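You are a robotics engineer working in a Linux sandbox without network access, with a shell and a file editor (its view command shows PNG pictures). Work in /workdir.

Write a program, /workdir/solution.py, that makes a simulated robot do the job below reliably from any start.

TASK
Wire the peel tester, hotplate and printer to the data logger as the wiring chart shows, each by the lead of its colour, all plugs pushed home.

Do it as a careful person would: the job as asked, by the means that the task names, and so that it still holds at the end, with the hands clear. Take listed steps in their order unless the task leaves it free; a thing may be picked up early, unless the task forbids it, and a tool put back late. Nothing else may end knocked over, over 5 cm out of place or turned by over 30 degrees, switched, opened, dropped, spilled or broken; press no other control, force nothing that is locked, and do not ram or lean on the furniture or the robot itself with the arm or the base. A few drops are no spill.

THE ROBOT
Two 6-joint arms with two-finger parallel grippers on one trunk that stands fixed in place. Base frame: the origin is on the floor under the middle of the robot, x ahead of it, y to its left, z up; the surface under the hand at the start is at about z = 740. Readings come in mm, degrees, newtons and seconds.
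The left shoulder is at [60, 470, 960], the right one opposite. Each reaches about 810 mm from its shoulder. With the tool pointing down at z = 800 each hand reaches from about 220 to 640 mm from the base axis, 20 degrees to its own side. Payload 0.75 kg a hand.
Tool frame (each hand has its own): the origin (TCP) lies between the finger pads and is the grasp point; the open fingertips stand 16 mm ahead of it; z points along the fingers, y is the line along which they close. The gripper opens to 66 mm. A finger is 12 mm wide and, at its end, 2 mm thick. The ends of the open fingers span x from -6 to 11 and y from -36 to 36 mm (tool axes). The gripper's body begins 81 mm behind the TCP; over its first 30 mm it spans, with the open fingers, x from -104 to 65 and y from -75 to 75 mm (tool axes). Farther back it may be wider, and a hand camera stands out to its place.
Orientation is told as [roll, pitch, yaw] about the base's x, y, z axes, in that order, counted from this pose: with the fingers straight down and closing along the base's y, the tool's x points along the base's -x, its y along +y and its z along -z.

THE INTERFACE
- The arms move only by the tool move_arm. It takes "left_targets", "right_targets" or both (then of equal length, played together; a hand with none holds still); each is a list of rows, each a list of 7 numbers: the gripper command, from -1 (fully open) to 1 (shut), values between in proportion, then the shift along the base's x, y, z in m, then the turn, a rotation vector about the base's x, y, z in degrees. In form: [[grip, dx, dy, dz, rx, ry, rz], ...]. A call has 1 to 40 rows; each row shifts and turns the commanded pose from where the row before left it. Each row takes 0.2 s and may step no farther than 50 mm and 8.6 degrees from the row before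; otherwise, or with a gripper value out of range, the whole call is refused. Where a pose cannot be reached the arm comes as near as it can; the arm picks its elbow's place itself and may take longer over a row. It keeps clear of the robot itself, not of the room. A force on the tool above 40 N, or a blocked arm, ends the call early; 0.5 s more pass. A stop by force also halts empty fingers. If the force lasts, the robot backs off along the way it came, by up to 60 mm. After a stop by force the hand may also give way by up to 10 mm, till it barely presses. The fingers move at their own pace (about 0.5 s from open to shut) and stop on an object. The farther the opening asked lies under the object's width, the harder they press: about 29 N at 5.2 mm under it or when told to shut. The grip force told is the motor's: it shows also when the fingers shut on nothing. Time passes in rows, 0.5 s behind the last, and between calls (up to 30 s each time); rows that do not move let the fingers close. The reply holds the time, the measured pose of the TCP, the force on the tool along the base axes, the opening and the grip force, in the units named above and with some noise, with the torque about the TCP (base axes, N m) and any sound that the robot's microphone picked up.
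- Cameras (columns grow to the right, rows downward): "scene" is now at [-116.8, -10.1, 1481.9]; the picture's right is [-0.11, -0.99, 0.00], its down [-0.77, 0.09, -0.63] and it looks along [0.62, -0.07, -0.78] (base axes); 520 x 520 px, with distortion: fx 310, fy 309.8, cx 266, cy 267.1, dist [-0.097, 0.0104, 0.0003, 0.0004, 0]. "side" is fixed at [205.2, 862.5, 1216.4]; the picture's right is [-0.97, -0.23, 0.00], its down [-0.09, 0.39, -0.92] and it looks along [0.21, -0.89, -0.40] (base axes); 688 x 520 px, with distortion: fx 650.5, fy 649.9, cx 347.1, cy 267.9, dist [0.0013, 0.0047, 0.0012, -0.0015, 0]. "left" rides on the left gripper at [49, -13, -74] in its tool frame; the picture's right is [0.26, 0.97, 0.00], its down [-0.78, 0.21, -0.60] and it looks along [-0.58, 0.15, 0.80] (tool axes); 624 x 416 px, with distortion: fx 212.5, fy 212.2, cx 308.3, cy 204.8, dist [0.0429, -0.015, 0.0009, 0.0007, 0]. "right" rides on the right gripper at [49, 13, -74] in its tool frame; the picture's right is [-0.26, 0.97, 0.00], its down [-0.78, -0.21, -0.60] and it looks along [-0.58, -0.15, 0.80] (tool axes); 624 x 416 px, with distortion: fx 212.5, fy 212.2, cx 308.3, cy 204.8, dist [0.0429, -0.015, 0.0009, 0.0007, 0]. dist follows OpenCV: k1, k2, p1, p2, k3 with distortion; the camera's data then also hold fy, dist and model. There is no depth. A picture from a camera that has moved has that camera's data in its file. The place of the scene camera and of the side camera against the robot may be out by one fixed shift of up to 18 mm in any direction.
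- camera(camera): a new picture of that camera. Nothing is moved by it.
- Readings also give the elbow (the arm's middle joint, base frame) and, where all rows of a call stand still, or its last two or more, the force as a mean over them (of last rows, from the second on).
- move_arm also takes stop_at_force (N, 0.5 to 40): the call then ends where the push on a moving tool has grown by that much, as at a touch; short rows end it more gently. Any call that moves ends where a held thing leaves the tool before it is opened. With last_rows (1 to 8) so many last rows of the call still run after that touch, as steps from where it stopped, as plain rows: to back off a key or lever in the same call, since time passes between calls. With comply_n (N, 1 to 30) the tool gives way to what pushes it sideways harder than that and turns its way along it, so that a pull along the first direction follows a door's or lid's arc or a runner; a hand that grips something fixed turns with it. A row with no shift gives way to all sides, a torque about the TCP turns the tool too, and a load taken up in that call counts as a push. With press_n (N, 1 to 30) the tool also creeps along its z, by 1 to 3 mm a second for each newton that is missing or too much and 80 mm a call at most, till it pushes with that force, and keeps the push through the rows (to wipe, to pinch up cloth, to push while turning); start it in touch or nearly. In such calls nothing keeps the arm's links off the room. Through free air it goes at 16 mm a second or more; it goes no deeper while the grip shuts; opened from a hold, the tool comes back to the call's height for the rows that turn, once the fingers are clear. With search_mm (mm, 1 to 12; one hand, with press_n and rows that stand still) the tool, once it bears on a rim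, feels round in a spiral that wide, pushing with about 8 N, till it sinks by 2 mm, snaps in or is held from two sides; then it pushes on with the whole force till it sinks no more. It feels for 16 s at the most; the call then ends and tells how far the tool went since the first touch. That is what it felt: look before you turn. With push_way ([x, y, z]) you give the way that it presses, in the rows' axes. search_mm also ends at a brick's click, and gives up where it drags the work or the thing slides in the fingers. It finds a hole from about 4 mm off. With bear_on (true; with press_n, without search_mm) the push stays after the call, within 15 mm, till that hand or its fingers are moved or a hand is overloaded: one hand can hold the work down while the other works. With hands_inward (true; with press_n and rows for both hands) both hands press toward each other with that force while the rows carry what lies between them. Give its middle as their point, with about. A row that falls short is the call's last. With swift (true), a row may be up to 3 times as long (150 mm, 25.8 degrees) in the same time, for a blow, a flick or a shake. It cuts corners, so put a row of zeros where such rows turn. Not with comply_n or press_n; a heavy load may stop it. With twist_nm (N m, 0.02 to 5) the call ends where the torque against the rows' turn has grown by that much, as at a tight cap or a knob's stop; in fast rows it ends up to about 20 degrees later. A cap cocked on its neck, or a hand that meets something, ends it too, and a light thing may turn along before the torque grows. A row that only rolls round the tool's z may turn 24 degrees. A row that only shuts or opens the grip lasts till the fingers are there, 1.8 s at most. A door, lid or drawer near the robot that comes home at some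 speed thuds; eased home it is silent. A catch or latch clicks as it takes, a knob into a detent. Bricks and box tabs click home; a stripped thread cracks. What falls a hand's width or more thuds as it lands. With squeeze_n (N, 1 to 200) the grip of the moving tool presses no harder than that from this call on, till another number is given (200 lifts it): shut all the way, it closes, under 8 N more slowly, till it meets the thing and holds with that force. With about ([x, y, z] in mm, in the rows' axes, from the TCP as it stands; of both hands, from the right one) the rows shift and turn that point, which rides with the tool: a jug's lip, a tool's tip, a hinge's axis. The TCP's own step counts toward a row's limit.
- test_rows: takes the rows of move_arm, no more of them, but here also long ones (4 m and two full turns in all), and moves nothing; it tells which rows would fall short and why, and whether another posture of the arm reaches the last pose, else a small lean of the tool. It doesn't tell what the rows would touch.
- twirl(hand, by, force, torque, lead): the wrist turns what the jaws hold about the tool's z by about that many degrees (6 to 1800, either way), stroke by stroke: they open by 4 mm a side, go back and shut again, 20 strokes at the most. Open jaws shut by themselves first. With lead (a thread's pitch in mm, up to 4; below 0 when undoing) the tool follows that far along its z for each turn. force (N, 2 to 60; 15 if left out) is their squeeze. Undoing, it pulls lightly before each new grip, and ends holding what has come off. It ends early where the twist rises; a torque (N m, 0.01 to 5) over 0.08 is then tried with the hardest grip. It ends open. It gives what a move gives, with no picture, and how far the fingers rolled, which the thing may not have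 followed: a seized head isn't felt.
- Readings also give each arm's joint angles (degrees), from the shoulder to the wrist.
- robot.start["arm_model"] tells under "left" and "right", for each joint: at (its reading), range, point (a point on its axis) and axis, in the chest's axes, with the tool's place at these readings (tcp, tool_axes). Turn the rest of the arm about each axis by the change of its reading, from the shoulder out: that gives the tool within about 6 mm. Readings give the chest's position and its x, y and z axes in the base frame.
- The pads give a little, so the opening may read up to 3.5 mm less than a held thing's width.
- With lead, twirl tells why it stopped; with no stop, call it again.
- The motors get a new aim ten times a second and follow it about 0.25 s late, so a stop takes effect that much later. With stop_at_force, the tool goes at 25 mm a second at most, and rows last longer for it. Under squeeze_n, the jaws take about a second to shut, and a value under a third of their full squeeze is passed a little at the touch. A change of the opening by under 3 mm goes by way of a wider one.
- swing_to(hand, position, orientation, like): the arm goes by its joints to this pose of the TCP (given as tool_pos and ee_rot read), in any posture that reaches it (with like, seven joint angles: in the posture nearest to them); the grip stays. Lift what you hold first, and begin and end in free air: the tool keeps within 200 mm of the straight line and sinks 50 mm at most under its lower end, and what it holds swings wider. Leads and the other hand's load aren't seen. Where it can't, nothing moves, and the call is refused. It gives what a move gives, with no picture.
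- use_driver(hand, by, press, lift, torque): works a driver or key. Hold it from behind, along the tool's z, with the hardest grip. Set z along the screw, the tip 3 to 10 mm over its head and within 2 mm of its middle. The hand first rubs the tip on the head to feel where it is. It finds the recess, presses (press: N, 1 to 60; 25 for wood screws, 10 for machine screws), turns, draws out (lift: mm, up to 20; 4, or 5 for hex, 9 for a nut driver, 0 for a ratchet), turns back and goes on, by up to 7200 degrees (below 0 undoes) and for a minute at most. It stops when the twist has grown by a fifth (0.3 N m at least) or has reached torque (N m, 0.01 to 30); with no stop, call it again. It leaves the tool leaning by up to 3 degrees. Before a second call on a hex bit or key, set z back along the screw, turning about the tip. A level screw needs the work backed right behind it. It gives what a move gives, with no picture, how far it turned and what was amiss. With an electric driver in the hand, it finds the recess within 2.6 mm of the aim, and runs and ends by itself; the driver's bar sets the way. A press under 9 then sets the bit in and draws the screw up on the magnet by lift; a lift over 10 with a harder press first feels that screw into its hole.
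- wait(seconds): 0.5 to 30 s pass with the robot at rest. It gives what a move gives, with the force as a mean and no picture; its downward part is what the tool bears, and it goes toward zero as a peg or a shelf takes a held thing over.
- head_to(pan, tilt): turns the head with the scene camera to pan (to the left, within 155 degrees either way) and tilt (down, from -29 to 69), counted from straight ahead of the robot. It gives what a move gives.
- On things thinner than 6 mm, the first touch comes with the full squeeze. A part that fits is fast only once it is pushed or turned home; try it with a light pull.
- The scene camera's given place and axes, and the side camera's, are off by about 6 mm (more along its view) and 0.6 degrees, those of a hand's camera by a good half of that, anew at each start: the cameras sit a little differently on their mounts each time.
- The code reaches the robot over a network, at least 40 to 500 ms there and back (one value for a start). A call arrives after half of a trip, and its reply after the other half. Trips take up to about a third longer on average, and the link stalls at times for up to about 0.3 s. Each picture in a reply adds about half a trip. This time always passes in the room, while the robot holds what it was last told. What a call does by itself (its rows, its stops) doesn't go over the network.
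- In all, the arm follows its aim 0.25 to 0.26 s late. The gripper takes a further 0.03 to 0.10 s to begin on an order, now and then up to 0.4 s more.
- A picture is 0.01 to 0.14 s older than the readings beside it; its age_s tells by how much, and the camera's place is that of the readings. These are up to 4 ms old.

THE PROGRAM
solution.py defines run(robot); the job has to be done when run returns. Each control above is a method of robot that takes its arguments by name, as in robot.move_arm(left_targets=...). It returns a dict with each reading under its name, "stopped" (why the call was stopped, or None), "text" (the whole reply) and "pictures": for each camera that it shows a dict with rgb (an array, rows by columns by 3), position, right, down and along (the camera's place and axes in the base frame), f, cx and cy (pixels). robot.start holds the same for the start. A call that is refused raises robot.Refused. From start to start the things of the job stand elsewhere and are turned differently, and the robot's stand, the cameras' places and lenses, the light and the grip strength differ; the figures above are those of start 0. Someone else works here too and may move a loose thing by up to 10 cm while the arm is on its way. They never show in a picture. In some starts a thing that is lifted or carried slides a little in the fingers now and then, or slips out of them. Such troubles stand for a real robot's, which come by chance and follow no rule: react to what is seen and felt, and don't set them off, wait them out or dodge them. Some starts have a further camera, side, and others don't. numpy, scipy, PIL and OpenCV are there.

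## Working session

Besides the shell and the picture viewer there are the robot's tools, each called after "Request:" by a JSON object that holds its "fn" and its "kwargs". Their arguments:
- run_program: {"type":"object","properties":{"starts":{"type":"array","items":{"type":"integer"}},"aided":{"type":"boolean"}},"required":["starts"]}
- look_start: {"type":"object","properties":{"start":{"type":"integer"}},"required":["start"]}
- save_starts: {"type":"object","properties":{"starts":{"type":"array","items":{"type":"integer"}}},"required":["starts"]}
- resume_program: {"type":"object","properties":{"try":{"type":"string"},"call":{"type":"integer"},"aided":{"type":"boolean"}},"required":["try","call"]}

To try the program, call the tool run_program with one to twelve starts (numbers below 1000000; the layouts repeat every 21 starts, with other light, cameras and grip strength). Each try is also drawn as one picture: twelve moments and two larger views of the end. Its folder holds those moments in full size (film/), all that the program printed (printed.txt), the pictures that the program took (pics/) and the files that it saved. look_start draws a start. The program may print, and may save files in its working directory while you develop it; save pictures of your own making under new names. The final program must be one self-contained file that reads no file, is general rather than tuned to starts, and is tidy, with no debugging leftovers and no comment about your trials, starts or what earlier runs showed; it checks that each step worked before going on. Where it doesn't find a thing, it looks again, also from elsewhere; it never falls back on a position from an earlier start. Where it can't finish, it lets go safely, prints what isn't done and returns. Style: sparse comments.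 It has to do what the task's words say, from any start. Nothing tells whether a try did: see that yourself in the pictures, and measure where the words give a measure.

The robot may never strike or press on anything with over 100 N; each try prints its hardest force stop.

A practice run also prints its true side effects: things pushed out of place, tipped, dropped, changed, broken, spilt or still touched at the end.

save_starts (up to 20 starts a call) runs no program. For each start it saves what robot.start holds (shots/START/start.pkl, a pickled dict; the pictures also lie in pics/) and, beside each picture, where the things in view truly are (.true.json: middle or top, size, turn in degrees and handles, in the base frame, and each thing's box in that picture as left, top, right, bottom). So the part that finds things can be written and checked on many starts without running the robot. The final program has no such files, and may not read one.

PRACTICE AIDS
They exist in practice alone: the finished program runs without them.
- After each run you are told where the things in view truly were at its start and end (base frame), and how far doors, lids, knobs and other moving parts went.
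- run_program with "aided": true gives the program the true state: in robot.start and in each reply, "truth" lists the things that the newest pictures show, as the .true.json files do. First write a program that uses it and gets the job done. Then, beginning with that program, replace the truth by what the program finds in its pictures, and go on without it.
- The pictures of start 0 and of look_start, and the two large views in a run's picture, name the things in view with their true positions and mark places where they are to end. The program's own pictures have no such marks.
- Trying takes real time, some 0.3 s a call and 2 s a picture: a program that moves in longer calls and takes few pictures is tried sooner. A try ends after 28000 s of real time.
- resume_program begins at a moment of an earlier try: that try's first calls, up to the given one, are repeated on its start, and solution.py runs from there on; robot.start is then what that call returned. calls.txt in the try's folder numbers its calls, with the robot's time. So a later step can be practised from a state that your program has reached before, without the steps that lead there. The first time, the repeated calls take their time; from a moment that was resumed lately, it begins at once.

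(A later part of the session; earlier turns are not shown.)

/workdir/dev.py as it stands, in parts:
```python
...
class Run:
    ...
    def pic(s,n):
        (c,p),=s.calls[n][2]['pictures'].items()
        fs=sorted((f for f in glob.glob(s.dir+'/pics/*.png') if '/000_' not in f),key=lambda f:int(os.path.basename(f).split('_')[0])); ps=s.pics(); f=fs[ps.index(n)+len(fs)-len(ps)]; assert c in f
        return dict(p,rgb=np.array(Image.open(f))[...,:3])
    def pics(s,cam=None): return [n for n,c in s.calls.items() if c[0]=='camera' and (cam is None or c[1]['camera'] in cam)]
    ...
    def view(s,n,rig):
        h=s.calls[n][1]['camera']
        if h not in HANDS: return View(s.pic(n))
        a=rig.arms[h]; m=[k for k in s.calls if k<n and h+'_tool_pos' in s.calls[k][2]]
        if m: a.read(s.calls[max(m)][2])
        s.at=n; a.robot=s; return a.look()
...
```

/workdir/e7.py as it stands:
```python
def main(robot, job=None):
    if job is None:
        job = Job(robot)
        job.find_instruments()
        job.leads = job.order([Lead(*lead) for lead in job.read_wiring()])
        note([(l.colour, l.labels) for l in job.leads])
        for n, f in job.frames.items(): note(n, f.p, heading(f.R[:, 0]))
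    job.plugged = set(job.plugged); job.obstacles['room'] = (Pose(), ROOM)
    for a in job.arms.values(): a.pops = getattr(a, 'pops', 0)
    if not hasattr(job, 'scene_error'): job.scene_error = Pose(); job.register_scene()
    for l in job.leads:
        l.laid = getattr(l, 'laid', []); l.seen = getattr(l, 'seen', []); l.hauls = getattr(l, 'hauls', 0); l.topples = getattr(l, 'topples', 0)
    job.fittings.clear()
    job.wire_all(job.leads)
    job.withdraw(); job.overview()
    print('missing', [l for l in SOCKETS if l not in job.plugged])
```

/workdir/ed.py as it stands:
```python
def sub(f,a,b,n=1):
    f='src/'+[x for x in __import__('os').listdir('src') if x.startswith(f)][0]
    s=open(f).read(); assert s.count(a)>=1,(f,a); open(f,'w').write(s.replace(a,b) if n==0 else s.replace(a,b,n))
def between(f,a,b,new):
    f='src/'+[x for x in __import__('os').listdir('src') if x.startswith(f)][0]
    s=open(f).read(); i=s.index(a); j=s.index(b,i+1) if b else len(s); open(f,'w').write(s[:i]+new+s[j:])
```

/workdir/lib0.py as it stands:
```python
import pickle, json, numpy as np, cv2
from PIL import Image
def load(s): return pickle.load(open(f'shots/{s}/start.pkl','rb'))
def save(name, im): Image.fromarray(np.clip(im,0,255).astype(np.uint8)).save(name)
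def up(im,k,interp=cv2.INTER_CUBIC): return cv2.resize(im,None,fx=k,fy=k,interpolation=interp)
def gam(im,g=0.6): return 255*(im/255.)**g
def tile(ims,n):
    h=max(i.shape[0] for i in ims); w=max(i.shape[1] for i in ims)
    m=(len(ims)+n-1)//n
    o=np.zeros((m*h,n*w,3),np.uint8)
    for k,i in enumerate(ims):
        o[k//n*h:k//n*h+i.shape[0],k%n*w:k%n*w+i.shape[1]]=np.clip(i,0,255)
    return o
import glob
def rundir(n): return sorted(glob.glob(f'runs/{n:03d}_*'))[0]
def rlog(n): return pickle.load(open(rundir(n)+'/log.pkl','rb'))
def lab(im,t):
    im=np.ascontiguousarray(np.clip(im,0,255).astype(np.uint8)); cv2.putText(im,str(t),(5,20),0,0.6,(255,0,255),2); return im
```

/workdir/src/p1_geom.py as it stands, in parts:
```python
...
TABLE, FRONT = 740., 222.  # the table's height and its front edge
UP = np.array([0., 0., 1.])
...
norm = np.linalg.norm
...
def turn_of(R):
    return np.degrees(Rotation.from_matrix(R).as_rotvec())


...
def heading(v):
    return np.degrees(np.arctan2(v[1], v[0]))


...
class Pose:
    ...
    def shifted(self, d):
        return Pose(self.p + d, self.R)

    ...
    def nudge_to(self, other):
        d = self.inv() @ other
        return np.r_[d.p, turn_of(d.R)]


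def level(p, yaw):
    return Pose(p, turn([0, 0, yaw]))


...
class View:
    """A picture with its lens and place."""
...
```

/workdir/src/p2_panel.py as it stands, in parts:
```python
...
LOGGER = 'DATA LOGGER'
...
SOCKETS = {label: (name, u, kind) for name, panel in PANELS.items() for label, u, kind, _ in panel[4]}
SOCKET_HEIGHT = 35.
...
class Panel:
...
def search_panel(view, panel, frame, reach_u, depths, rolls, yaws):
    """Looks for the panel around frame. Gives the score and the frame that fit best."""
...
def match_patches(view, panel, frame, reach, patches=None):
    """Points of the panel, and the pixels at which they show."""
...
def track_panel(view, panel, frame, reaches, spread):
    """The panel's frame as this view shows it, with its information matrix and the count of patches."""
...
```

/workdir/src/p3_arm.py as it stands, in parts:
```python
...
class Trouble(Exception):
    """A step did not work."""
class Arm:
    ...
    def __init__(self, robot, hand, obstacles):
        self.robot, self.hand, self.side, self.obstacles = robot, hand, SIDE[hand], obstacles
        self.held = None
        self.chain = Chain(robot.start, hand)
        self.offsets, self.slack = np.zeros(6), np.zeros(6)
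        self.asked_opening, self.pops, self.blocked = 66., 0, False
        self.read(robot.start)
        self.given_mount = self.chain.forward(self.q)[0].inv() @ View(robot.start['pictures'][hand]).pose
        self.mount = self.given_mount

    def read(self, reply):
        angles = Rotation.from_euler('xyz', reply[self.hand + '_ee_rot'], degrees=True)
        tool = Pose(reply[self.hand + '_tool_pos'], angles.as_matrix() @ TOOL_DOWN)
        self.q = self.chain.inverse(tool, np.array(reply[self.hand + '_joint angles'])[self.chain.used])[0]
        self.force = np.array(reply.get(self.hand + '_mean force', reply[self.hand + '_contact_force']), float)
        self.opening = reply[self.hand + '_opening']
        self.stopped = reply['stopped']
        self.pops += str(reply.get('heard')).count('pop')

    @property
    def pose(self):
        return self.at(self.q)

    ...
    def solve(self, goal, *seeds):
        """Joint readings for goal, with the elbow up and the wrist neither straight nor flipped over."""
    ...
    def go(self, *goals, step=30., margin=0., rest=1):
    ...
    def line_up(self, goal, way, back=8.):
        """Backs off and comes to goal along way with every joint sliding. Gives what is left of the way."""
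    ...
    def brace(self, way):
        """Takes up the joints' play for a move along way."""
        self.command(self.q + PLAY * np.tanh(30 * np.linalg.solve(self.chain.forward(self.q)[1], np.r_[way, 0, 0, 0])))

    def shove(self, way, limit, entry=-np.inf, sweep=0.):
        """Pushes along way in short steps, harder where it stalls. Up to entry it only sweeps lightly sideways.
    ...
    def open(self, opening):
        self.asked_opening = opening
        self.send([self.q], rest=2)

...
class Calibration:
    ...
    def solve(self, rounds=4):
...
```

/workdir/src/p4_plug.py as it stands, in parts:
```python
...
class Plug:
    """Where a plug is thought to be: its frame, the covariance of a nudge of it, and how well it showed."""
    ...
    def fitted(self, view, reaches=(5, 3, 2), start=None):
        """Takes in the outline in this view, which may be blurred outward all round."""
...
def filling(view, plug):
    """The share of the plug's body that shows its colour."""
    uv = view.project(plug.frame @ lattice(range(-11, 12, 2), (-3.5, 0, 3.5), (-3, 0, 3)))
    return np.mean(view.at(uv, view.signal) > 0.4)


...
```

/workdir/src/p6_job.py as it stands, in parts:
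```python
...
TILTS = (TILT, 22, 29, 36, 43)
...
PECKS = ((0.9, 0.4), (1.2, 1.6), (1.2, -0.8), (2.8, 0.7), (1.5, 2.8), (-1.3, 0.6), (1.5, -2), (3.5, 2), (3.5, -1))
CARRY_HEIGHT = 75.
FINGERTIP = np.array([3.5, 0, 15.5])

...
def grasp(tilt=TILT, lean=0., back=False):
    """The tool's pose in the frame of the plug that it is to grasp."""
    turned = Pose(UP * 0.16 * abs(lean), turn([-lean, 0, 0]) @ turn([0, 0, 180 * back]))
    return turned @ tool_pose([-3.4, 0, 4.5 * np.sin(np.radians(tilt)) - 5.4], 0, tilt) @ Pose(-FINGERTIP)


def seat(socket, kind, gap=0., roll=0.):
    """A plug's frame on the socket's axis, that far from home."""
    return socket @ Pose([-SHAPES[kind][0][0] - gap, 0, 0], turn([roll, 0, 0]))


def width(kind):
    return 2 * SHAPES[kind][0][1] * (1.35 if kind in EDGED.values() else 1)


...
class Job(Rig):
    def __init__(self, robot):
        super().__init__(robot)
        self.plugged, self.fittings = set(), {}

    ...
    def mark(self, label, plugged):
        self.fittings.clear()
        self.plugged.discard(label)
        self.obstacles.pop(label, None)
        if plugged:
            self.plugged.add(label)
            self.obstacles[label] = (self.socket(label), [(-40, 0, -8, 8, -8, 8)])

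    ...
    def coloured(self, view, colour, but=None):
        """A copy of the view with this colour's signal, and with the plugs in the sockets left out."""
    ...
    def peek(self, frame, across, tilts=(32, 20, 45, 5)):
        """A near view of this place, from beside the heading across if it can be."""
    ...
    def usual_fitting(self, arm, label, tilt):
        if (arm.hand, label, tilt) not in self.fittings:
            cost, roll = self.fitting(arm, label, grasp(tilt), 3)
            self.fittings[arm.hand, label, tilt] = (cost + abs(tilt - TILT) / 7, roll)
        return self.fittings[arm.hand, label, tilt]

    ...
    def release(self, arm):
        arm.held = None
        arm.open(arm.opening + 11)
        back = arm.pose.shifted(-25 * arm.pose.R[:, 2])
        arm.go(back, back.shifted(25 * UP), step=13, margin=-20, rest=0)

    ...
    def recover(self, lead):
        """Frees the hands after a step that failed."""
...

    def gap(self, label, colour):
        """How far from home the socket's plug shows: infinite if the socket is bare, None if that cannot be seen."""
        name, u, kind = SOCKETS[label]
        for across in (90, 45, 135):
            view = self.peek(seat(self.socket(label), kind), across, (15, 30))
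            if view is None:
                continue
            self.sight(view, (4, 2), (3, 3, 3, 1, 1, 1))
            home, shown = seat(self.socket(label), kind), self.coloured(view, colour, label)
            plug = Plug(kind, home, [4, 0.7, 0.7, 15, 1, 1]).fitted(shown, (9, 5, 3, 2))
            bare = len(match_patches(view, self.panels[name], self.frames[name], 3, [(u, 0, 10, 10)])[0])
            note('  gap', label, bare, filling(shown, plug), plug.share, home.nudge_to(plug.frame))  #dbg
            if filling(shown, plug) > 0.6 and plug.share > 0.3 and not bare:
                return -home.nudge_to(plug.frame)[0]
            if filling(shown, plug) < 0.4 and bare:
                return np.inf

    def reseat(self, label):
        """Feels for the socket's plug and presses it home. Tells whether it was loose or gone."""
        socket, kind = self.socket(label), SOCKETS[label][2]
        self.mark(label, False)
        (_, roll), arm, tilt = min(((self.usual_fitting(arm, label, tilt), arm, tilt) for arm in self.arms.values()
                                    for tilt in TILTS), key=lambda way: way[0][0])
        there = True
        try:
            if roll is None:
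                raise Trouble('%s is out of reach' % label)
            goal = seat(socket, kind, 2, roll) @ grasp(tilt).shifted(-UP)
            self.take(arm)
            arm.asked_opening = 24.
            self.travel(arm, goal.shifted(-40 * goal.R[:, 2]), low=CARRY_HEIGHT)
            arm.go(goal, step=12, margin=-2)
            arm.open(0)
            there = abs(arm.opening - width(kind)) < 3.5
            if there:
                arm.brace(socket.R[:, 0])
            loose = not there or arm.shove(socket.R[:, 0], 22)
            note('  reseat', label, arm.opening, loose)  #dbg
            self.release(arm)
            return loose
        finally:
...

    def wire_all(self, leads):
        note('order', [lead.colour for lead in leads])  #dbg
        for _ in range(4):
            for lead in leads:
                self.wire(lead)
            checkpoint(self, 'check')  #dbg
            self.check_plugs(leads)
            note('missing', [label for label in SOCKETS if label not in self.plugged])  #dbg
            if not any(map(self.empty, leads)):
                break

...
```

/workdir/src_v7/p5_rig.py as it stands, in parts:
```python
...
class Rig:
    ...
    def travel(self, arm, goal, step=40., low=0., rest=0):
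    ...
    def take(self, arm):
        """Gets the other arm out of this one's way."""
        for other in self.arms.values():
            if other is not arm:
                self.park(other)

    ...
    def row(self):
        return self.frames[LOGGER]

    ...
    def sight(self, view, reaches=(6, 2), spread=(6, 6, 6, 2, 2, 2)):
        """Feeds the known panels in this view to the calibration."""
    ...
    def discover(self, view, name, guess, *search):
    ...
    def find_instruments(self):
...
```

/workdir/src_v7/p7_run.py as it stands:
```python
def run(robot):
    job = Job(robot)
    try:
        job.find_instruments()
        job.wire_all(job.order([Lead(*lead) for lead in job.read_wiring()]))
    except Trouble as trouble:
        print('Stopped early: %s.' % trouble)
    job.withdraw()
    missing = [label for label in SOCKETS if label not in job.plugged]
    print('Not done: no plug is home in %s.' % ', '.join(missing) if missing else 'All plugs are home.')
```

```bash
cd /workdir && cat > fl2.py <<'E'
exec(open('dev.py').read())
P=Panel(LOGGER)
ds=sorted(glob.glob('runs/02[456]*')+glob.glob('runs/031*'))[int(sys.argv[1])::2]
for d in ds:
    r=Run(d[5:]); out=[]
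    for cam in ('right',):
        for n in r.pics((cam,))[:3 if '212' in d else 1]:
            v=View(r.pic(n)); t=time.time()
            s,f=search_panel(v,P,level([370,0,775],0),160,np.arange(40,250,16),(-5,0,5),range(-15,16,6))
            f2,_,c=track_panel(v,P,f,(8,4,2),[20,20,20,6,6,6])
            out.append('%s %d %.2f c%d %s %s %.1fs'%(cam[0],n,s,c,f2.p.round(),turn_of(f2.R).round(),time.time()-t))
    print(d[5:],' | '.join(out),flush=True)
E
(python3 fl2.py 0 > o0.txt & python3 fl2.py 1 > o1.txt; wait); cat o0.txt o1.txt | sed 's/  */ /g'
```

```text
024_start126 r 24 0.69 c24 [541. -32. 759.] [ 3. 4. -6.] 5.0s
024_start132 r 24 0.72 c24 [530. 24. 795.] [-1. -3. 3.] 4.8s
024_start135 r 24 0.64 c23 [531. 15. 778.] [ 2. -1. 1.] 4.9s
024_start143 r 24 0.72 c24 [474. 4. 771.] [1. 2. 1.] 4.8s
025_start154 r 24 0.73 c24 [540. 97. 773.] [ 1. -0. -1.] 4.5s
025_start160 r 24 0.73 c24 [533. -5. 772.] [ 2. 1. -2.] 4.7s
025_start162 r 24 0.68 c22 [537. 60. 779.] [-2. -2. 2.] 4.2s
025_start164 r 24 0.73 c24 [471. 1. 770.] [ 1. 2. -0.] 4.1s
026_start169 r 24 0.70 c24 [529. 12. 782.] [ 1. -1. 0.] 4.5s
026_start172 r 24 0.69 c24 [524. 62. 775.] [ 0. -0. 1.] 4.4s
026_start176 r 24 0.64 c24 [520. 70. 783.] [ 3. -1. 1.] 4.9s
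026_start180 r 24 0.79 c24 [553. -16. 786.] [-4. -2. -1.] 3.9s
031_start210 r 24 0.76 c24 [535. -39. 755.] [ 2. 4. -7.] 4.5s
031_start213 r 24 0.64 c24 [549. 1. 795.] [ 2. -3. -2.] 4.7s
031_start216 r 24 0.66 c24 [537. 20. 789.] [-2. -3. 3.] 4.4s
031_start229 r 22 0.80 c24 [551. -36. 763.] [-1. 2. -4.] 3.7s
024_start129 r 24 0.67 c24 [553. 2. 798.] [ 2. -3. -2.] 4.2s
024_start133 r 24 0.69 c24 [524. 101. 780.] [ 1. -0. -0.] 4.3s
024_start137 r 24 0.78 c24 [539. -2. 783.] [-1. -2. 0.] 4.2s
024_start146 r 24 0.70 c24 [519. 110. 775.] [1. 0. 1.] 4.1s
025_start156 r 24 0.63 c23 [531. 12. 781.] [ 2. -0. 1.] 4.9s
025_start161 r 24 0.74 c24 [544. -80. 781.] [1. 0. 2.] 4.9s
025_start163 r 24 0.67 c24 [528. 27. 763.] [ 1. 3. -4.] 4.6s
025_start165 r 24 0.69 c24 [528. 19. 782.] [-1. -2. 3.] 4.0s
026_start170 r 22 0.80 c24 [530. -50. 771.] [ 1. 2. -1.] 4.8s
026_start173 r 24 0.75 c22 [475. 60. 776.] [-3. -0. 4.] 4.7s
026_start178 r 24 0.85 c24 [556. 26. 765.] [-0. 1. -3.] 4.6s
026_start187 r 22 0.71 c24 [543. -29. 766.] [-1. 1. -4.] 4.2s
031_start212 r 22 0.83 c24 [536. -47. 773.] [ 1. 1. -0.] 3.9s | r 24 0.76 c24 [537. -47. 775.] [ 1. 1. -0.] 4.9s | r 26 0.84 c24 [537. -48. 775.] [ 1. 0. -0.] 4.8s
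031_start215 r 24 0.77 c22 [474. 62. 773.] [-3. -0. 4.] 4.7s
031_start221 r 24 0.77 c24 [537. -1. 780.] [-0. -1. 0.] 4.8s
031_start230 r 24 0.69 c24 [533. 109. 777.] [1. 0. 1.] 4.7s
```

```bash
cd /workdir && cp -r src src_v8 && cat ed.py && python3 - <<'E'
exec(open('ed.py').read())
between('p5','            if view is None:\n                continue\n            if LOGGER in self.frames:','        raise Trouble(\'the data logger was not found\')',
'''            guess = level([x, 0, TABLE + SOCKET_HEIGHT], 0)
            if view and self.discover(view, LOGGER, guess, 160, range(40, 250, 16), (-5, 0, 5), range(-15, 16, 6)):
                return
''')
E
sed -n '/def find_logger/,/def survey/p' src/p5_rig.py
```

```text
def sub(f,a,b,n=1):
    f='src/'+[x for x in __import__('os').listdir('src') if x.startswith(f)][0]
    s=open(f).read(); assert s.count(a)>=1,(f,a); open(f,'w').write(s.replace(a,b) if n==0 else s.replace(a,b,n))
def between(f,a,b,new):
    f='src/'+[x for x in __import__('os').listdir('src') if x.startswith(f)][0]
    s=open(f).read(); i=s.index(a); j=s.index(b,i+1) if b else len(s); open(f,'w').write(s[:i]+new+s[j:])
    def find_logger(self, arm):
        for x, y, yaw in ((370, 60, 0), (430, 60, 0), (370, 150, 10), (370, 0, -15), (310, 60, 0), (400, -60, 0)):
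            view = self.visit(arm, tool_pose([x, y * arm.side, TABLE + 150], yaw * arm.side, 55))
            guess = level([x, 0, TABLE + SOCKET_HEIGHT], 0)
            if view and self.discover(view, LOGGER, guess, 160, range(40, 250, 16), (-5, 0, 5), range(-15, 16, 6)):
                return
        raise Trouble('the data logger was not found')

    def survey(self, arm, shift):
```

Request:
{"fn": "save_starts", "kwargs": {"starts": [212]}}

```text
shots/212: start.pkl, pics/000_scene.true.json, pics/000_right.true.json, pics/000_left.true.json, pics/000_side.true.json
```

```bash
cd /workdir && cat > rp1.py <<'E'
exec(open('dev.py').read())
class End(Exception): pass
class Replay:
    Refused=RuntimeError
    def __init__(s,run,start,upto): s.r=Run(run); s.start=pickle.load(open('shots/%d/start.pkl'%start,'rb')); s.n=0; s.upto=upto
    def __getattr__(s,name):
        def call(**kw):
            s.n+=1
            if s.n>s.upto: raise End
            c=s.r.calls[s.n]; assert c[0]==name,(s.n,c[0],name); e=dict(c[2])
            if name=='camera': e['pictures']={kw['camera']:s.r.pic(s.n)}
            return e
        return call
rb=Replay('031_start212',212,22); job=Job(rb)
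_n=note
def note(*a):
    if 'LOGGER' in str(a): _n(*a)
try: job.find_instruments()
except End: pass
for n,f in job.frames.items(): print(n,f.p,heading(f.R[:,0]))
for a in job.arms.values(): print(a.offsets)
for k in range(3):
    job.calibration.solve(); print(job.row.p,heading(job.row.R[:,0]),[a.offsets for a in job.arms.values()])
for n in (24,26,28):
    v=rb.r.view(n,job); job.sight(v,(10,4,2),(10,10,10,4,4,4)); print(job.row.p,heading(job.row.R[:,0]),[a.offsets for a in job.arms.values()])
E
python3 rp1.py 2>&1 | sed 's/  */ /g'
```

```text
[] discover DATA LOGGER 0.78 23 24 [522.44 -97.59 800.05] [ 0.44 -4.2 -7.09]
[] sight DATA LOGGER 24 [ 0.58 5.65 -1.53 0.85 -0.13 -0.15]
[] sight DATA LOGGER 16 [ 0.16 4.36 -1.77 0.05 -0.16 0.15]
[] sight DATA LOGGER 24 [ 1.15 0.95 0.26 0.11 -0.47 0.18]
[] sight DATA LOGGER 6 [ 0.14 0.45 0.29 0.04 0.26 -0.03]
[] discover DATA LOGGER 0.83 24 24 [536.44 -47.31 773.34] [ 1.07 0.91 -0.25]
DATA LOGGER [532.89 -51.98 774.91] 0.2762303824113407
PEEL TESTER [531.37 238.74 775.28] 0.18051802020109842
[-2.61 -0.29 0.19 7.12 1.49 -1.12]
[ 0.62 -0.2 1.11 -0.98 0.76 0.43]
[532.89 -51.98 774.91] 0.27624110170938854 [array([-2.61, -0.29, 0.19, 7.12, 1.49, -1.12]), array([ 0.62, -0.2 , 1.11, -0.98, 0.76, 0.43])]
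[532.89 -51.98 774.91] 0.27624108867810043 [array([-2.61, -0.29, 0.19, 7.12, 1.49, -1.12]), array([ 0.62, -0.2 , 1.11, -0.98, 0.76, 0.43])]
[532.89 -51.98 774.91] 0.2762410886753502 [array([-2.61, -0.29, 0.19, 7.12, 1.49, -1.12]), array([ 0.62, -0.2 , 1.11, -0.98, 0.76, 0.43])]
[] sight DATA LOGGER 24 [-0.53 0.3 -0.99 -0.05 -0.08 -0.08]
[534.34 -50.63 774.92] 0.4394120521769663 [array([-2.77, -0.29, 0.19, 7.12, 1.49, -1.11]), array([ 0.33, -0.27, 0.86, -0.81, 0.37, -0.17])]
[] sight DATA LOGGER 24 [-0.49 -1.03 0.1 -0.05 -0.35 -0.05]
[532.91 -51.63 774.91] 0.26843414414866634 [array([-2.63, -0.32, 0.23, 7.12, 1.49, -1.12]), array([ 0.26, -0.18, 0.71, -0.83, 0.53, -0.15])]
[] sight DATA LOGGER 24 [ 0.22 0.76 -0.77 -0.02 0.56 -0.06]
[532.88 -51.14 774.97] 0.28951210388063914 [array([-2.65, -0.34, 0.27, 7.11, 1.49, -1.11]), array([ 0.19, -0.31, 0.76, -0.83, 0.45, -0.24])]
```

```bash
cd /workdir && python3 - <<'E'
exec(open('ed.py').read())
between('p6','    def gap(self, label, colour):','    def wire_all(self, leads):',
'''    def gap(self, label, colour):
        """How far from home the socket's plug shows: infinite if the socket is bare, None if that cannot be seen."""
        name, u, kind = SOCKETS[label]
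        for across in (90, 45, 135):
            view = self.peek(seat(self.socket(label), kind), across, (15, 30))
            if view is None:
                continue
            self.sight(view, (4, 2), (3, 3, 3, 1, 1, 1))
            home, shown = seat(self.socket(label), kind), self.coloured(view, colour, label)
            plug = Plug(kind, home, [4, 0.7, 0.7, 15, 1, 1]).fitted(shown, (9, 5, 3, 2))
            bare = len(match_patches(view, self.panels[name], self.frames[name], 3, [(u, 0, 10, 10)])[0])
            note('  gap', label, bare, filling(shown, plug), plug.share, home.nudge_to(plug.frame))  #dbg
            if filling(shown, plug) > 0.6 and plug.share > 0.3:
                # Its shadow makes a black plug seem longer toward the panel.
                return max(-home.nudge_to(plug.frame)[0] + (colour == 'black'), 3 * bare)
            if filling(shown, plug) < 0.4 and bare:
                return np.inf

    def reseat(self, label):
        """Feels for the socket's plug and presses it home."""
        socket, kind = self.socket(label), SOCKETS[label][2]
        self.mark(label, False)
        (_, roll), arm, tilt = min(((self.usual_fitting(arm, label, tilt), arm, tilt) for arm in self.arms.values()
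                                    for tilt in TILTS), key=lambda way: way[0][0])
        there = True
        try:
            if roll is None:
                raise Trouble('%s is out of reach' % label)
            goal = seat(socket, kind, 2, roll) @ grasp(tilt).shifted(-UP)
            self.take(arm)
            arm.asked_opening = 24.
            self.travel(arm, goal.shifted(-40 * goal.R[:, 2]), low=CARRY_HEIGHT)
            arm.go(goal.shifted(-11 * goal.R[:, 2]), step=12, margin=-2)
            miss = arm.line_up(goal, goal.R[:, 2], 11)
            note('  reseat', label, arm.hand, tilt, roll, miss, arm.force)  #dbg
            if norm(miss) > 6:
                raise Trouble('something is in the way of the fingers')
            arm.open(0)
            there = arm.opening > width(kind) - 3.5
            start = arm.pose.p  #dbg
            if there:
                arm.brace(socket.R[:, 0])
                arm.shove(socket.R[:, 0], 22)
            note('  reseated', arm.opening, arm.pose.p - start)  #dbg
            self.release(arm)
        finally:
            self.mark(label, there)

    def check_plugs(self, leads):
        """Looks at every socket and presses home the plugs that stand out or do not show, until none does."""
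        for limit in (1.2, 1.8, 2.2, 2.2):
            ends = {label: lead for lead in leads for label in lead.labels if label in self.plugged}
            gaps = {label: self.gap(label, ends[label].colour) for label in sorted(ends, key=lambda end: self.socket(end).p[1])}
            self.doubtful = [label for label, gap in gaps.items() if (1.5 if gap is None else gap) > limit]
            if not self.doubtful:
                return
            for label in self.doubtful:
                try:
                    if gaps[label] == np.inf:
                        self.mark(label, False)
                    else:
                        self.reseat(label)
                except Trouble as trouble:
                    note('TROUBLE', label, str(trouble)[:110])  #dbg
                    self.recover(ends[label])

''')
sub('p6',"self.plugged, self.fittings = set(), {}","self.plugged, self.doubtful, self.fittings = set(), [], {}")
sub('p7',"if label not in job.plugged]","if label not in job.plugged or label in job.doubtful]")
sub('p3',"self.asked_opening, self.pops, self.blocked = 66., 0, False","self.asked_opening, self.blocked = 66., False")
sub('p3',"        self.pops += str(reply.get('heard')).count('pop')\n","")
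E
sed -i "s/    for a in job.arms.values(): a.pops = getattr(a, 'pops', 0)/    job.doubtful = []/" e7.py; cat build.py
```

```text
import sys,glob,re
parts=[open(f).read() for f in sorted(glob.glob('src/p*.py'))]
if sys.argv[1]=='final':
    txt=''.join(parts)
    txt=''.join(l for l in txt.splitlines(True) if not l.rstrip().endswith('#dbg'))
else:
    txt=''.join(parts)+open('src/dev_rec.py').read()+'\n'+open(sys.argv[1]).read()
    if len(sys.argv)>2:
        import pickle
        R={}
        for a in sys.argv[2:]:
            run,ck,more=a.split(':'); C=pickle.load(open('runs/%s/calls.pkl'%run,'rb')); c=[C[k][2] for k in C if k<=int(ck) and 'clock' in C[k][2]][-1]
            R[round(c['clock'],1)]=(run,int(ck),int(more))
        txt+="\nRESUME=%r\n"%R
    else: txt+="\nRESUME=None\n"
    txt+="def run(robot): harness(robot, main, RESUME)\n"
compile(txt,'solution.py','exec')
open('solution.py','w').write(txt)
print(len(txt.splitlines()),'lines')
```

```bash
cd /workdir && python3 - <<'E'
exec(open('ed.py').read())
sub('p6',"for limit in (1.2, 1.8, 2.2, 2.2):","for limit in GAPS:")
sub('p6',"CARRY_HEIGHT = 75.\n","# How far a plug may seem to stand out at each round of checking.\nGAPS = (1.2, 1.8, 2.2, 2.2)\nCARRY_HEIGHT = 75.\n")
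E
(echo "GAPS = (0.6, 1.8, 2.2, 2.2)"; cat e7.py) > e8.py; python3 build.py e8.py
```

```text
1924 lines
```

Request:
{"fn": "run_program", "kwargs": {"starts": [212,232,235,238,239,240,241,243]}}

```text
start 212: the program ran to its end; ended at 1828 s after 928 calls; force stops 0; side effects: none; picture: runs/033_start212/film.png
truly, at the start (base frame, mm): red lead middle [411.0, 200.0, 744.0]; red plug middle [446.0, 347.0, 746.0], turned -14.0 degrees; red plug middle [483.0, 333.0, 746.0], turned -24.0 degrees; blue lead middle [370.0, -330.0, 742.0]; blue plug middle [357.0, -463.0, 746.0], turned 154.0 degrees; blue plug middle [393.0, -481.0, 746.0], turned 154.0 degrees; black lead middle [497.0, 70.0, 742.0]; black plug middle [452.0, 206.0, 746.0], turned 24.0 degrees; black plug middle [488.0, 222.0, 746.0], turned 24.0 degrees; yellow lead middle [340.0, 137.0, 744.0]; yellow plug middle [316.0, 286.0, 746.0], turned 3.0 degrees; yellow plug middle [353.0, 287.0, 746.0], turned -5.0 degrees; orange lead middle [459.0, -136.0, 742.0]; orange plug middle [423.0, -273.0, 747.0], turned 157.0 degrees; orange plug middle [460.0, -288.0, 746.0], turned 157.0 degrees; green lead middle [392.0, -247.0, 742.0]
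truly, at the end (base frame, mm): red lead middle [459.0, 88.0, 770.0]; red plug middle [523.0, 13.0, 776.0], turned -87.0 degrees; red plug middle [523.0, 280.0, 776.0], turned 91.0 degrees; blue lead middle [403.0, 131.0, 755.0]; blue plug middle [523.0, 56.0, 776.0], turned -92.0 degrees; blue plug middle [523.0, 220.0, 776.0], turned -90.0 degrees; black lead middle [490.0, 37.0, 757.0]; black plug middle [520.0, 159.0, 776.0], turned -87.0 degrees; black plug middle [521.0, -71.0, 776.0], turned -90.0 degrees; yellow lead middle [452.0, -103.0, 773.0]; yellow plug middle [523.0, -29.0, 776.0], turned -89.0 degrees; yellow plug middle [523.0, -247.0, 776.0], turned -91.0 degrees; orange lead middle [383.0, -220.0, 754.0]; orange plug middle [521.0, -312.0, 776.0], turned -90.0 degrees; orange plug middle [521.0, -113.0, 776.0], turned -90.0 degrees; green lead middle [395.0, -300.0, 756.0]
missing []

start 232: the program ran to its end; ended at 1171 s after 639 calls; force stops 0; side effects: none; picture: runs/033_start232/film.png
truly, at the start (base frame, mm): red lead middle [470.0, 255.0, 744.0]; red plug middle [444.0, 401.0, 746.0], turned 3.0 degrees; red plug middle [484.0, 404.0, 746.0], turned 3.0 degrees; blue lead middle [286.0, -138.0, 742.0]; blue plug middle [273.0, -289.0, 746.0], turned -177.0 degrees; blue plug middle [313.0, -287.0, 746.0], turned -177.0 degrees; black lead middle [398.0, 169.0, 743.0]; black plug middle [457.0, 306.0, 746.0], turned -29.0 degrees; black plug middle [492.0, 285.0, 746.0], turned -28.0 degrees; yellow lead middle [369.0, 207.0, 744.0]; yellow plug middle [339.0, 355.0, 746.0], turned 4.0 degrees; yellow plug middle [378.0, 359.0, 746.0], turned 4.0 degrees; orange lead middle [484.0, -212.0, 742.0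]; orange plug middle [460.0, -354.0, 746.0], turned 167.0 degrees; orange plug middle [499.0, -363.0, 746.0], turned 167.0 degrees; green lead middle [350.0, -131.0, 742.0]
truly, at the end (base frame, mm): red lead middle [453.0, 163.0, 762.0]; red plug middle [523.0, 330.0, 776.0], turned -90.0 degrees; red plug middle [523.0, 63.0, 776.0], turned -90.0 degrees; blue lead middle [460.0, 119.0, 765.0]; blue plug middle [523.0, 105.0, 776.0], turned -90.0 degrees; blue plug middle [523.0, 270.0, 776.0], turned -89.0 degrees; black lead middle [445.0, 75.0, 758.0]; black plug middle [521.0, 210.0, 776.0], turned -89.0 degrees; black plug middle [521.0, -21.0, 776.0], turned -91.0 degrees; yellow lead middle [461.0, -26.0, 765.0]; yellow plug middle [523.0, 21.0, 776.0], turned -91.0 degrees; yellow plug middle [523.0, -198.0, 776.0], turned 63.0 degrees; orange lead middle [472.0, -121.0, 758.0]; orange plug middle [521.0, -262.0, 776.0], turned -90.0 degrees; orange plug middle [521.0, -63.0, 776.0], turned -90.0 degrees; green lead middle [390.0, -238.0, 755.0]
missing []

start 235: the program ran to its end; ended at 2120 s after 1003 calls; force stops 0; side effects: none; picture: runs/033_start235/film.png
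truly, at the start (base frame, mm): red lead middle [366.0, 129.0, 742.0]; red plug middle [368.0, 281.0, 746.0], turned -8.0 degrees; red plug middle [408.0, 275.0, 746.0], turned -8.0 degrees; blue lead middle [262.0, -73.0, 742.0]; blue plug middle [294.0, -221.0, 746.0], turned -160.0 degrees; blue plug middle [332.0, -208.0, 746.0], turned -160.0 degrees; black lead middle [458.0, 260.0, 742.0]; black plug middle [435.0, 407.0, 746.0], turned 1.0 degrees; black plug middle [475.0, 408.0, 746.0], turned 1.0 degrees; yellow lead middle [267.0, 294.0, 742.0]; yellow plug middle [310.0, 439.0, 746.0], turned -24.0 degrees; yellow plug middle [347.0, 422.0, 746.0], turned -24.0 degrees; orange lead middle [415.0, -126.0, 743.0]; orange plug middle [463.0, -269.0, 746.0], turned -157.0 degrees; orange plug middle [493.0, -250.0, 746.0], turned -159.0 degrees; green lead middle [393.0, -125.0, 744.0]
truly, at the end (base frame, mm): red lead middle [390.0, 234.0, 757.0]; red plug middle [523.0, 380.0, 776.0], turned -90.0 degrees; red plug middle [523.0, 113.0, 776.0], turned -90.0 degrees; blue lead middle [408.0, 194.0, 765.0]; blue plug middle [523.0, 155.0, 776.0], turned -90.0 degrees; blue plug middle [523.0, 320.0, 776.0], turned -90.0 degrees; black lead middle [416.0, 177.0, 770.0]; black plug middle [521.0, 260.0, 776.0], turned -90.0 degrees; black plug middle [521.0, 30.0, 776.0], turned -91.0 degrees; yellow lead middle [486.0, -98.0, 760.0]; yellow plug middle [523.0, 71.0, 776.0], turned -90.0 degrees; yellow plug middle [523.0, -148.0, 776.0], turned -90.0 degrees; orange lead middle [478.0, -84.0, 759.0]; orange plug middle [521.0, -211.0, 776.0], turned -91.0 degrees; orange plug middle [521.0, -13.0, 776.0], turned -90.0 degrees; green lead middle [462.0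, -153.0, 756.0]
missing []

start 238: the program ran to its end; ended at 1048 s after 623 calls; force stops 0; side effects: none; picture: runs/033_start238/film.png
truly, at the start (base frame, mm): red lead middle [466.0, 322.0, 745.0]; red plug middle [390.0, 449.0, 746.0], turned 26.0 degrees; red plug middle [426.0, 467.0, 746.0], turned 26.0 degrees; blue lead middle [301.0, 26.0, 742.0]; blue plug middle [304.0, -125.0, 746.0], turned -171.0 degrees; blue plug middle [344.0, -119.0, 746.0], turned -171.0 degrees; black lead middle [423.0, 166.0, 742.0]; black plug middle [432.0, 315.0, 746.0], turned -11.0 degrees; black plug middle [471.0, 308.0, 746.0], turned -11.0 degrees; yellow lead middle [270.0, 324.0, 742.0]; yellow plug middle [286.0, 475.0, 746.0], turned -14.0 degrees; yellow plug middle [325.0, 465.0, 746.0], turned -14.0 degrees; orange lead middle [480.0, -107.0, 742.0]; orange plug middle [454.0, -248.0, 746.0], turned 166.0 degrees; orange plug middle [493.0, -258.0, 746.0], turned 166.0 degrees; green lead middle [374.0, -99.0, 742.0]
truly, at the end (base frame, mm): red lead middle [388.0, 297.0, 756.0]; red plug middle [523.0, 430.0, 776.0], turned -90.0 degrees; red plug middle [523.0, 163.0, 776.0], turned -90.0 degrees; blue lead middle [455.0, 224.0, 763.0]; blue plug middle [523.0, 205.0, 776.0], turned -90.0 degrees; blue plug middle [523.0, 370.0, 776.0], turned -89.0 degrees; black lead middle [388.0, 187.0, 753.0]; black plug middle [521.0, 310.0, 776.0], turned -89.0 degrees; black plug middle [521.0, 79.0, 776.0], turned -90.0 degrees; yellow lead middle [470.0, -9.0, 757.0]; yellow plug middle [523.0, 121.0, 776.0], turned -90.0 degrees; yellow plug middle [523.0, -97.0, 776.0], turned -91.0 degrees; orange lead middle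 [482.0, -51.0, 760.0]; orange plug middle [521.0, -162.0, 776.0], turned -90.0 degrees; orange plug middle [521.0, 37.0, 776.0], turned -90.0 degrees; green lead middle [465.0, -103.0, 762.0]
missing []

start 239: the program ran to its end; ended at 1626 s after 906 calls; force stops 1, the hardest at 40 N; side effects: none; picture: runs/033_start239/film.png
truly, at the start (base frame, mm): red lead middle [303.0, 236.0, 743.0]; red plug middle [384.0, 370.0, 746.0], turned -40.0 degrees; red plug middle [405.0, 338.0, 746.0], turned -32.0 degrees; blue lead middle [374.0, -42.0, 745.0]; blue plug middle [277.0, -161.0, 746.0], turned 155.0 degrees; blue plug middle [315.0, -181.0, 746.0], turned 146.0 degrees; black lead middle [465.0, 122.0, 742.0]; black plug middle [438.0, 269.0, 746.0], turned 3.0 degrees; black plug middle [478.0, 271.0, 746.0], turned 3.0 degrees; yellow lead middle [311.0, 221.0, 744.0]; yellow plug middle [260.0, 367.0, 746.0], turned 19.0 degrees; yellow plug middle [289.0, 366.0, 746.0], turned 17.0 degrees; orange lead middle [423.0, -99.0, 743.0]; orange plug middle [458.0, -244.0, 746.0], turned -158.0 degrees; orange plug middle [496.0, -229.0, 746.0], turned -158.0 degrees; green lead middle [310.0, -176.0, 745.0]
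truly, at the end (base frame, mm): red lead middle [439.0, 179.0, 761.0]; red plug middle [523.0, 380.0, 776.0], turned -90.0 degrees; red plug middle [523.0, 113.0, 776.0], turned -90.0 degrees; blue lead middle [486.0, 135.0, 776.0]; blue plug middle [523.0, 320.0, 776.0], turned -88.0 degrees; blue plug middle [523.0, 155.0, 776.0], turned -89.0 degrees; black lead middle [468.0, 137.0, 751.0]; black plug middle [521.0, 260.0, 776.0], turned -90.0 degrees; black plug middle [520.0, 29.0, 775.0], turned -93.0 degrees; yellow lead middle [440.0, -7.0, 762.0]; yellow plug middle [523.0, 71.0, 776.0], turned -89.0 degrees; yellow plug middle [523.0, -147.0, 776.0], turned -92.0 degrees; orange lead middle [487.0, -35.0, 777.0]; orange plug middle [520.0, -210.0, 776.0], turned -96.0 degrees; orange plug middle [520.0, -12.0, 775.0], turned -89.0 degrees; green lead middle [497.0, -131.0, 779.0]
missing []

start 240: the program ran to its end; ended at 1224 s after 661 calls; force stops 0; side effects: none; picture: runs/033_start240/film.png
truly, at the start (base frame, mm): red lead middle [411.0, 267.0, 746.0]; red plug middle [441.0, 412.0, 746.0], turned -20.0 degrees; red plug middle [479.0, 399.0, 746.0], turned -20.0 degrees; blue lead middle [383.0, -93.0, 743.0]; blue plug middle [298.0, -212.0, 746.0], turned 148.0 degrees; blue plug middle [327.0, -239.0, 746.0], turned 155.0 degrees; black lead middle [462.0, 164.0, 742.0]; black plug middle [459.0, 314.0, 746.0], turned -6.0 degrees; black plug middle [499.0, 309.0, 746.0], turned -6.0 degrees; yellow lead middle [377.0, 96.0, 744.0]; yellow plug middle [340.0, 244.0, 746.0], turned 3.0 degrees; yellow plug middle [380.0, 246.0, 746.0], turned 4.0 degrees; orange lead middle [499.0, -172.0, 753.0];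 orange plug middle [451.0, -313.0, 746.0], turned 133.0 degrees; orange plug middle [491.0, -319.0, 746.0], turned 177.0 degrees; green lead middle [449.0, -243.0, 742.0]
truly, at the end (base frame, mm): red lead middle [478.0, 153.0, 770.0]; red plug middle [523.0, 330.0, 776.0], turned 91.0 degrees; red plug middle [523.0, 63.0, 776.0], turned -92.0 degrees; blue lead middle [482.0, 109.0, 768.0]; blue plug middle [523.0, 105.0, 776.0], turned -86.0 degrees; blue plug middle [523.0, 270.0, 776.0], turned -90.0 degrees; black lead middle [475.0, 137.0, 753.0]; black plug middle [521.0, -21.0, 776.0], turned -90.0 degrees; black plug middle [521.0, 210.0, 776.0], turned -90.0 degrees; yellow lead middle [469.0, -26.0, 769.0]; yellow plug middle [523.0, 21.0, 776.0], turned -91.0 degrees; yellow plug middle [523.0, -197.0, 776.0], turned -92.0 degrees; orange lead middle [475.0, -112.0, 756.0]; orange plug middle [521.0, -262.0, 776.0], turned 111.0 degrees; orange plug middle [521.0, -63.0, 776.0], turned -90.0 degrees; green lead middle [391.0, -241.0, 755.0]
missing []

start 241: the program ran to its end; ended at 1135 s after 631 calls; force stops 0; side effects: none; picture: runs/033_start241/film.png
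truly, at the start (base frame, mm): red lead middle [486.0, 279.0, 743.0]; red plug middle [424.0, 409.0, 746.0], turned 30.0 degrees; red plug middle [458.0, 429.0, 746.0], turned 30.0 degrees; blue lead middle [287.0, -180.0, 742.0]; blue plug middle [284.0, -332.0, 746.0], turned -173.0 degrees; blue plug middle [324.0, -327.0, 746.0], turned -173.0 degrees; black lead middle [479.0, 99.0, 742.0]; black plug middle [449.0, 246.0, 746.0], turned 4.0 degrees; black plug middle [489.0, 249.0, 746.0], turned 4.0 degrees; yellow lead middle [370.0, 275.0, 742.0]; yellow plug middle [341.0, 424.0, 746.0], turned 3.0 degrees; yellow plug middle [381.0, 427.0, 746.0], turned 3.0 degrees; orange lead middle [446.0, -128.0, 744.0]; orange plug middle [459.0, -278.0, 747.0], turned -165.0 degrees; orange plug middle [497.0, -267.0, 746.0], turned -177.0 degrees; green lead middle [459.0, -143.0, 743.0]
truly, at the end (base frame, mm): red lead middle [407.0, 240.0, 759.0]; red plug middle [523.0, 379.0, 776.0], turned -89.0 degrees; red plug middle [523.0, 113.0, 776.0], turned -90.0 degrees; blue lead middle [427.0, 262.0, 760.0]; blue plug middle [523.0, 155.0, 776.0], turned 99.0 degrees; blue plug middle [523.0, 320.0, 776.0], turned 90.0 degrees; black lead middle [437.0, 214.0, 767.0]; black plug middle [520.0, 261.0, 776.0], turned -93.0 degrees; black plug middle [520.0, 30.0, 776.0], turned -93.0 degrees; yellow lead middle [433.0, -21.0, 763.0]; yellow plug middle [523.0, 71.0, 776.0], turned -89.0 degrees; yellow plug middle [523.0, -148.0, 776.0], turned -76.0 degrees; orange lead middle [476.0, -80.0, 759.0]; orange plug middle [521.0, -212.0, 776.0], turned -91.0 degrees; orange plug middle [521.0, -13.0, 776.0], turned -90.0 degrees; green lead middle [466.0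, -165.0, 762.0]
missing []

start 243: the program ran to its end; ended at 1176 s after 665 calls; force stops 0; side effects: none; picture: runs/033_start243/film.png
truly, at the start (base frame, mm): red lead middle [452.0, 144.0, 742.0]; red plug middle [361.0, 265.0, 746.0], turned 29.0 degrees; red plug middle [396.0, 285.0, 746.0], turned 29.0 degrees; blue lead middle [380.0, -109.0, 743.0]; blue plug middle [296.0, -235.0, 746.0], turned 155.0 degrees; blue plug middle [331.0, -252.0, 746.0], turned 154.0 degrees; black lead middle [495.0, 232.0, 744.0]; black plug middle [469.0, 376.0, 746.0], turned 7.0 degrees; black plug middle [508.0, 381.0, 746.0], turned 7.0 degrees; yellow lead middle [307.0, 293.0, 742.0]; yellow plug middle [370.0, 431.0, 746.0], turned -32.0 degrees; yellow plug middle [404.0, 410.0, 746.0], turned -32.0 degrees; orange lead middle [452.0, -221.0, 742.0]; orange plug middle [439.0, -369.0, 746.0], turned -177.0 degrees; orange plug middle [479.0, -368.0, 746.0], turned -177.0 degrees; green lead middle [390.0, -181.0, 743.0]
truly, at the end (base frame, mm): red lead middle [418.0, 191.0, 756.0]; red plug middle [523.0, 330.0, 776.0], turned -90.0 degrees; red plug middle [523.0, 63.0, 776.0], turned -90.0 degrees; blue lead middle [465.0, 101.0, 763.0]; blue plug middle [523.0, 105.0, 776.0], turned -89.0 degrees; blue plug middle [523.0, 270.0, 776.0], turned -105.0 degrees; black lead middle [431.0, 152.0, 759.0]; black plug middle [521.0, -20.0, 776.0], turned -92.0 degrees; black plug middle [520.0, 209.0, 776.0], turned -87.0 degrees; yellow lead middle [429.0, -92.0, 762.0]; yellow plug middle [523.0, 21.0, 776.0], turned -89.0 degrees; yellow plug middle [523.0, -198.0, 776.0], turned -91.0 degrees; orange lead middle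 [474.0, -124.0, 758.0]; orange plug middle [521.0, -262.0, 776.0], turned -90.0 degrees; orange plug middle [521.0, -63.0, 776.0], turned -89.0 degrees; green lead middle [459.0, -166.0, 769.0]
missing []
```

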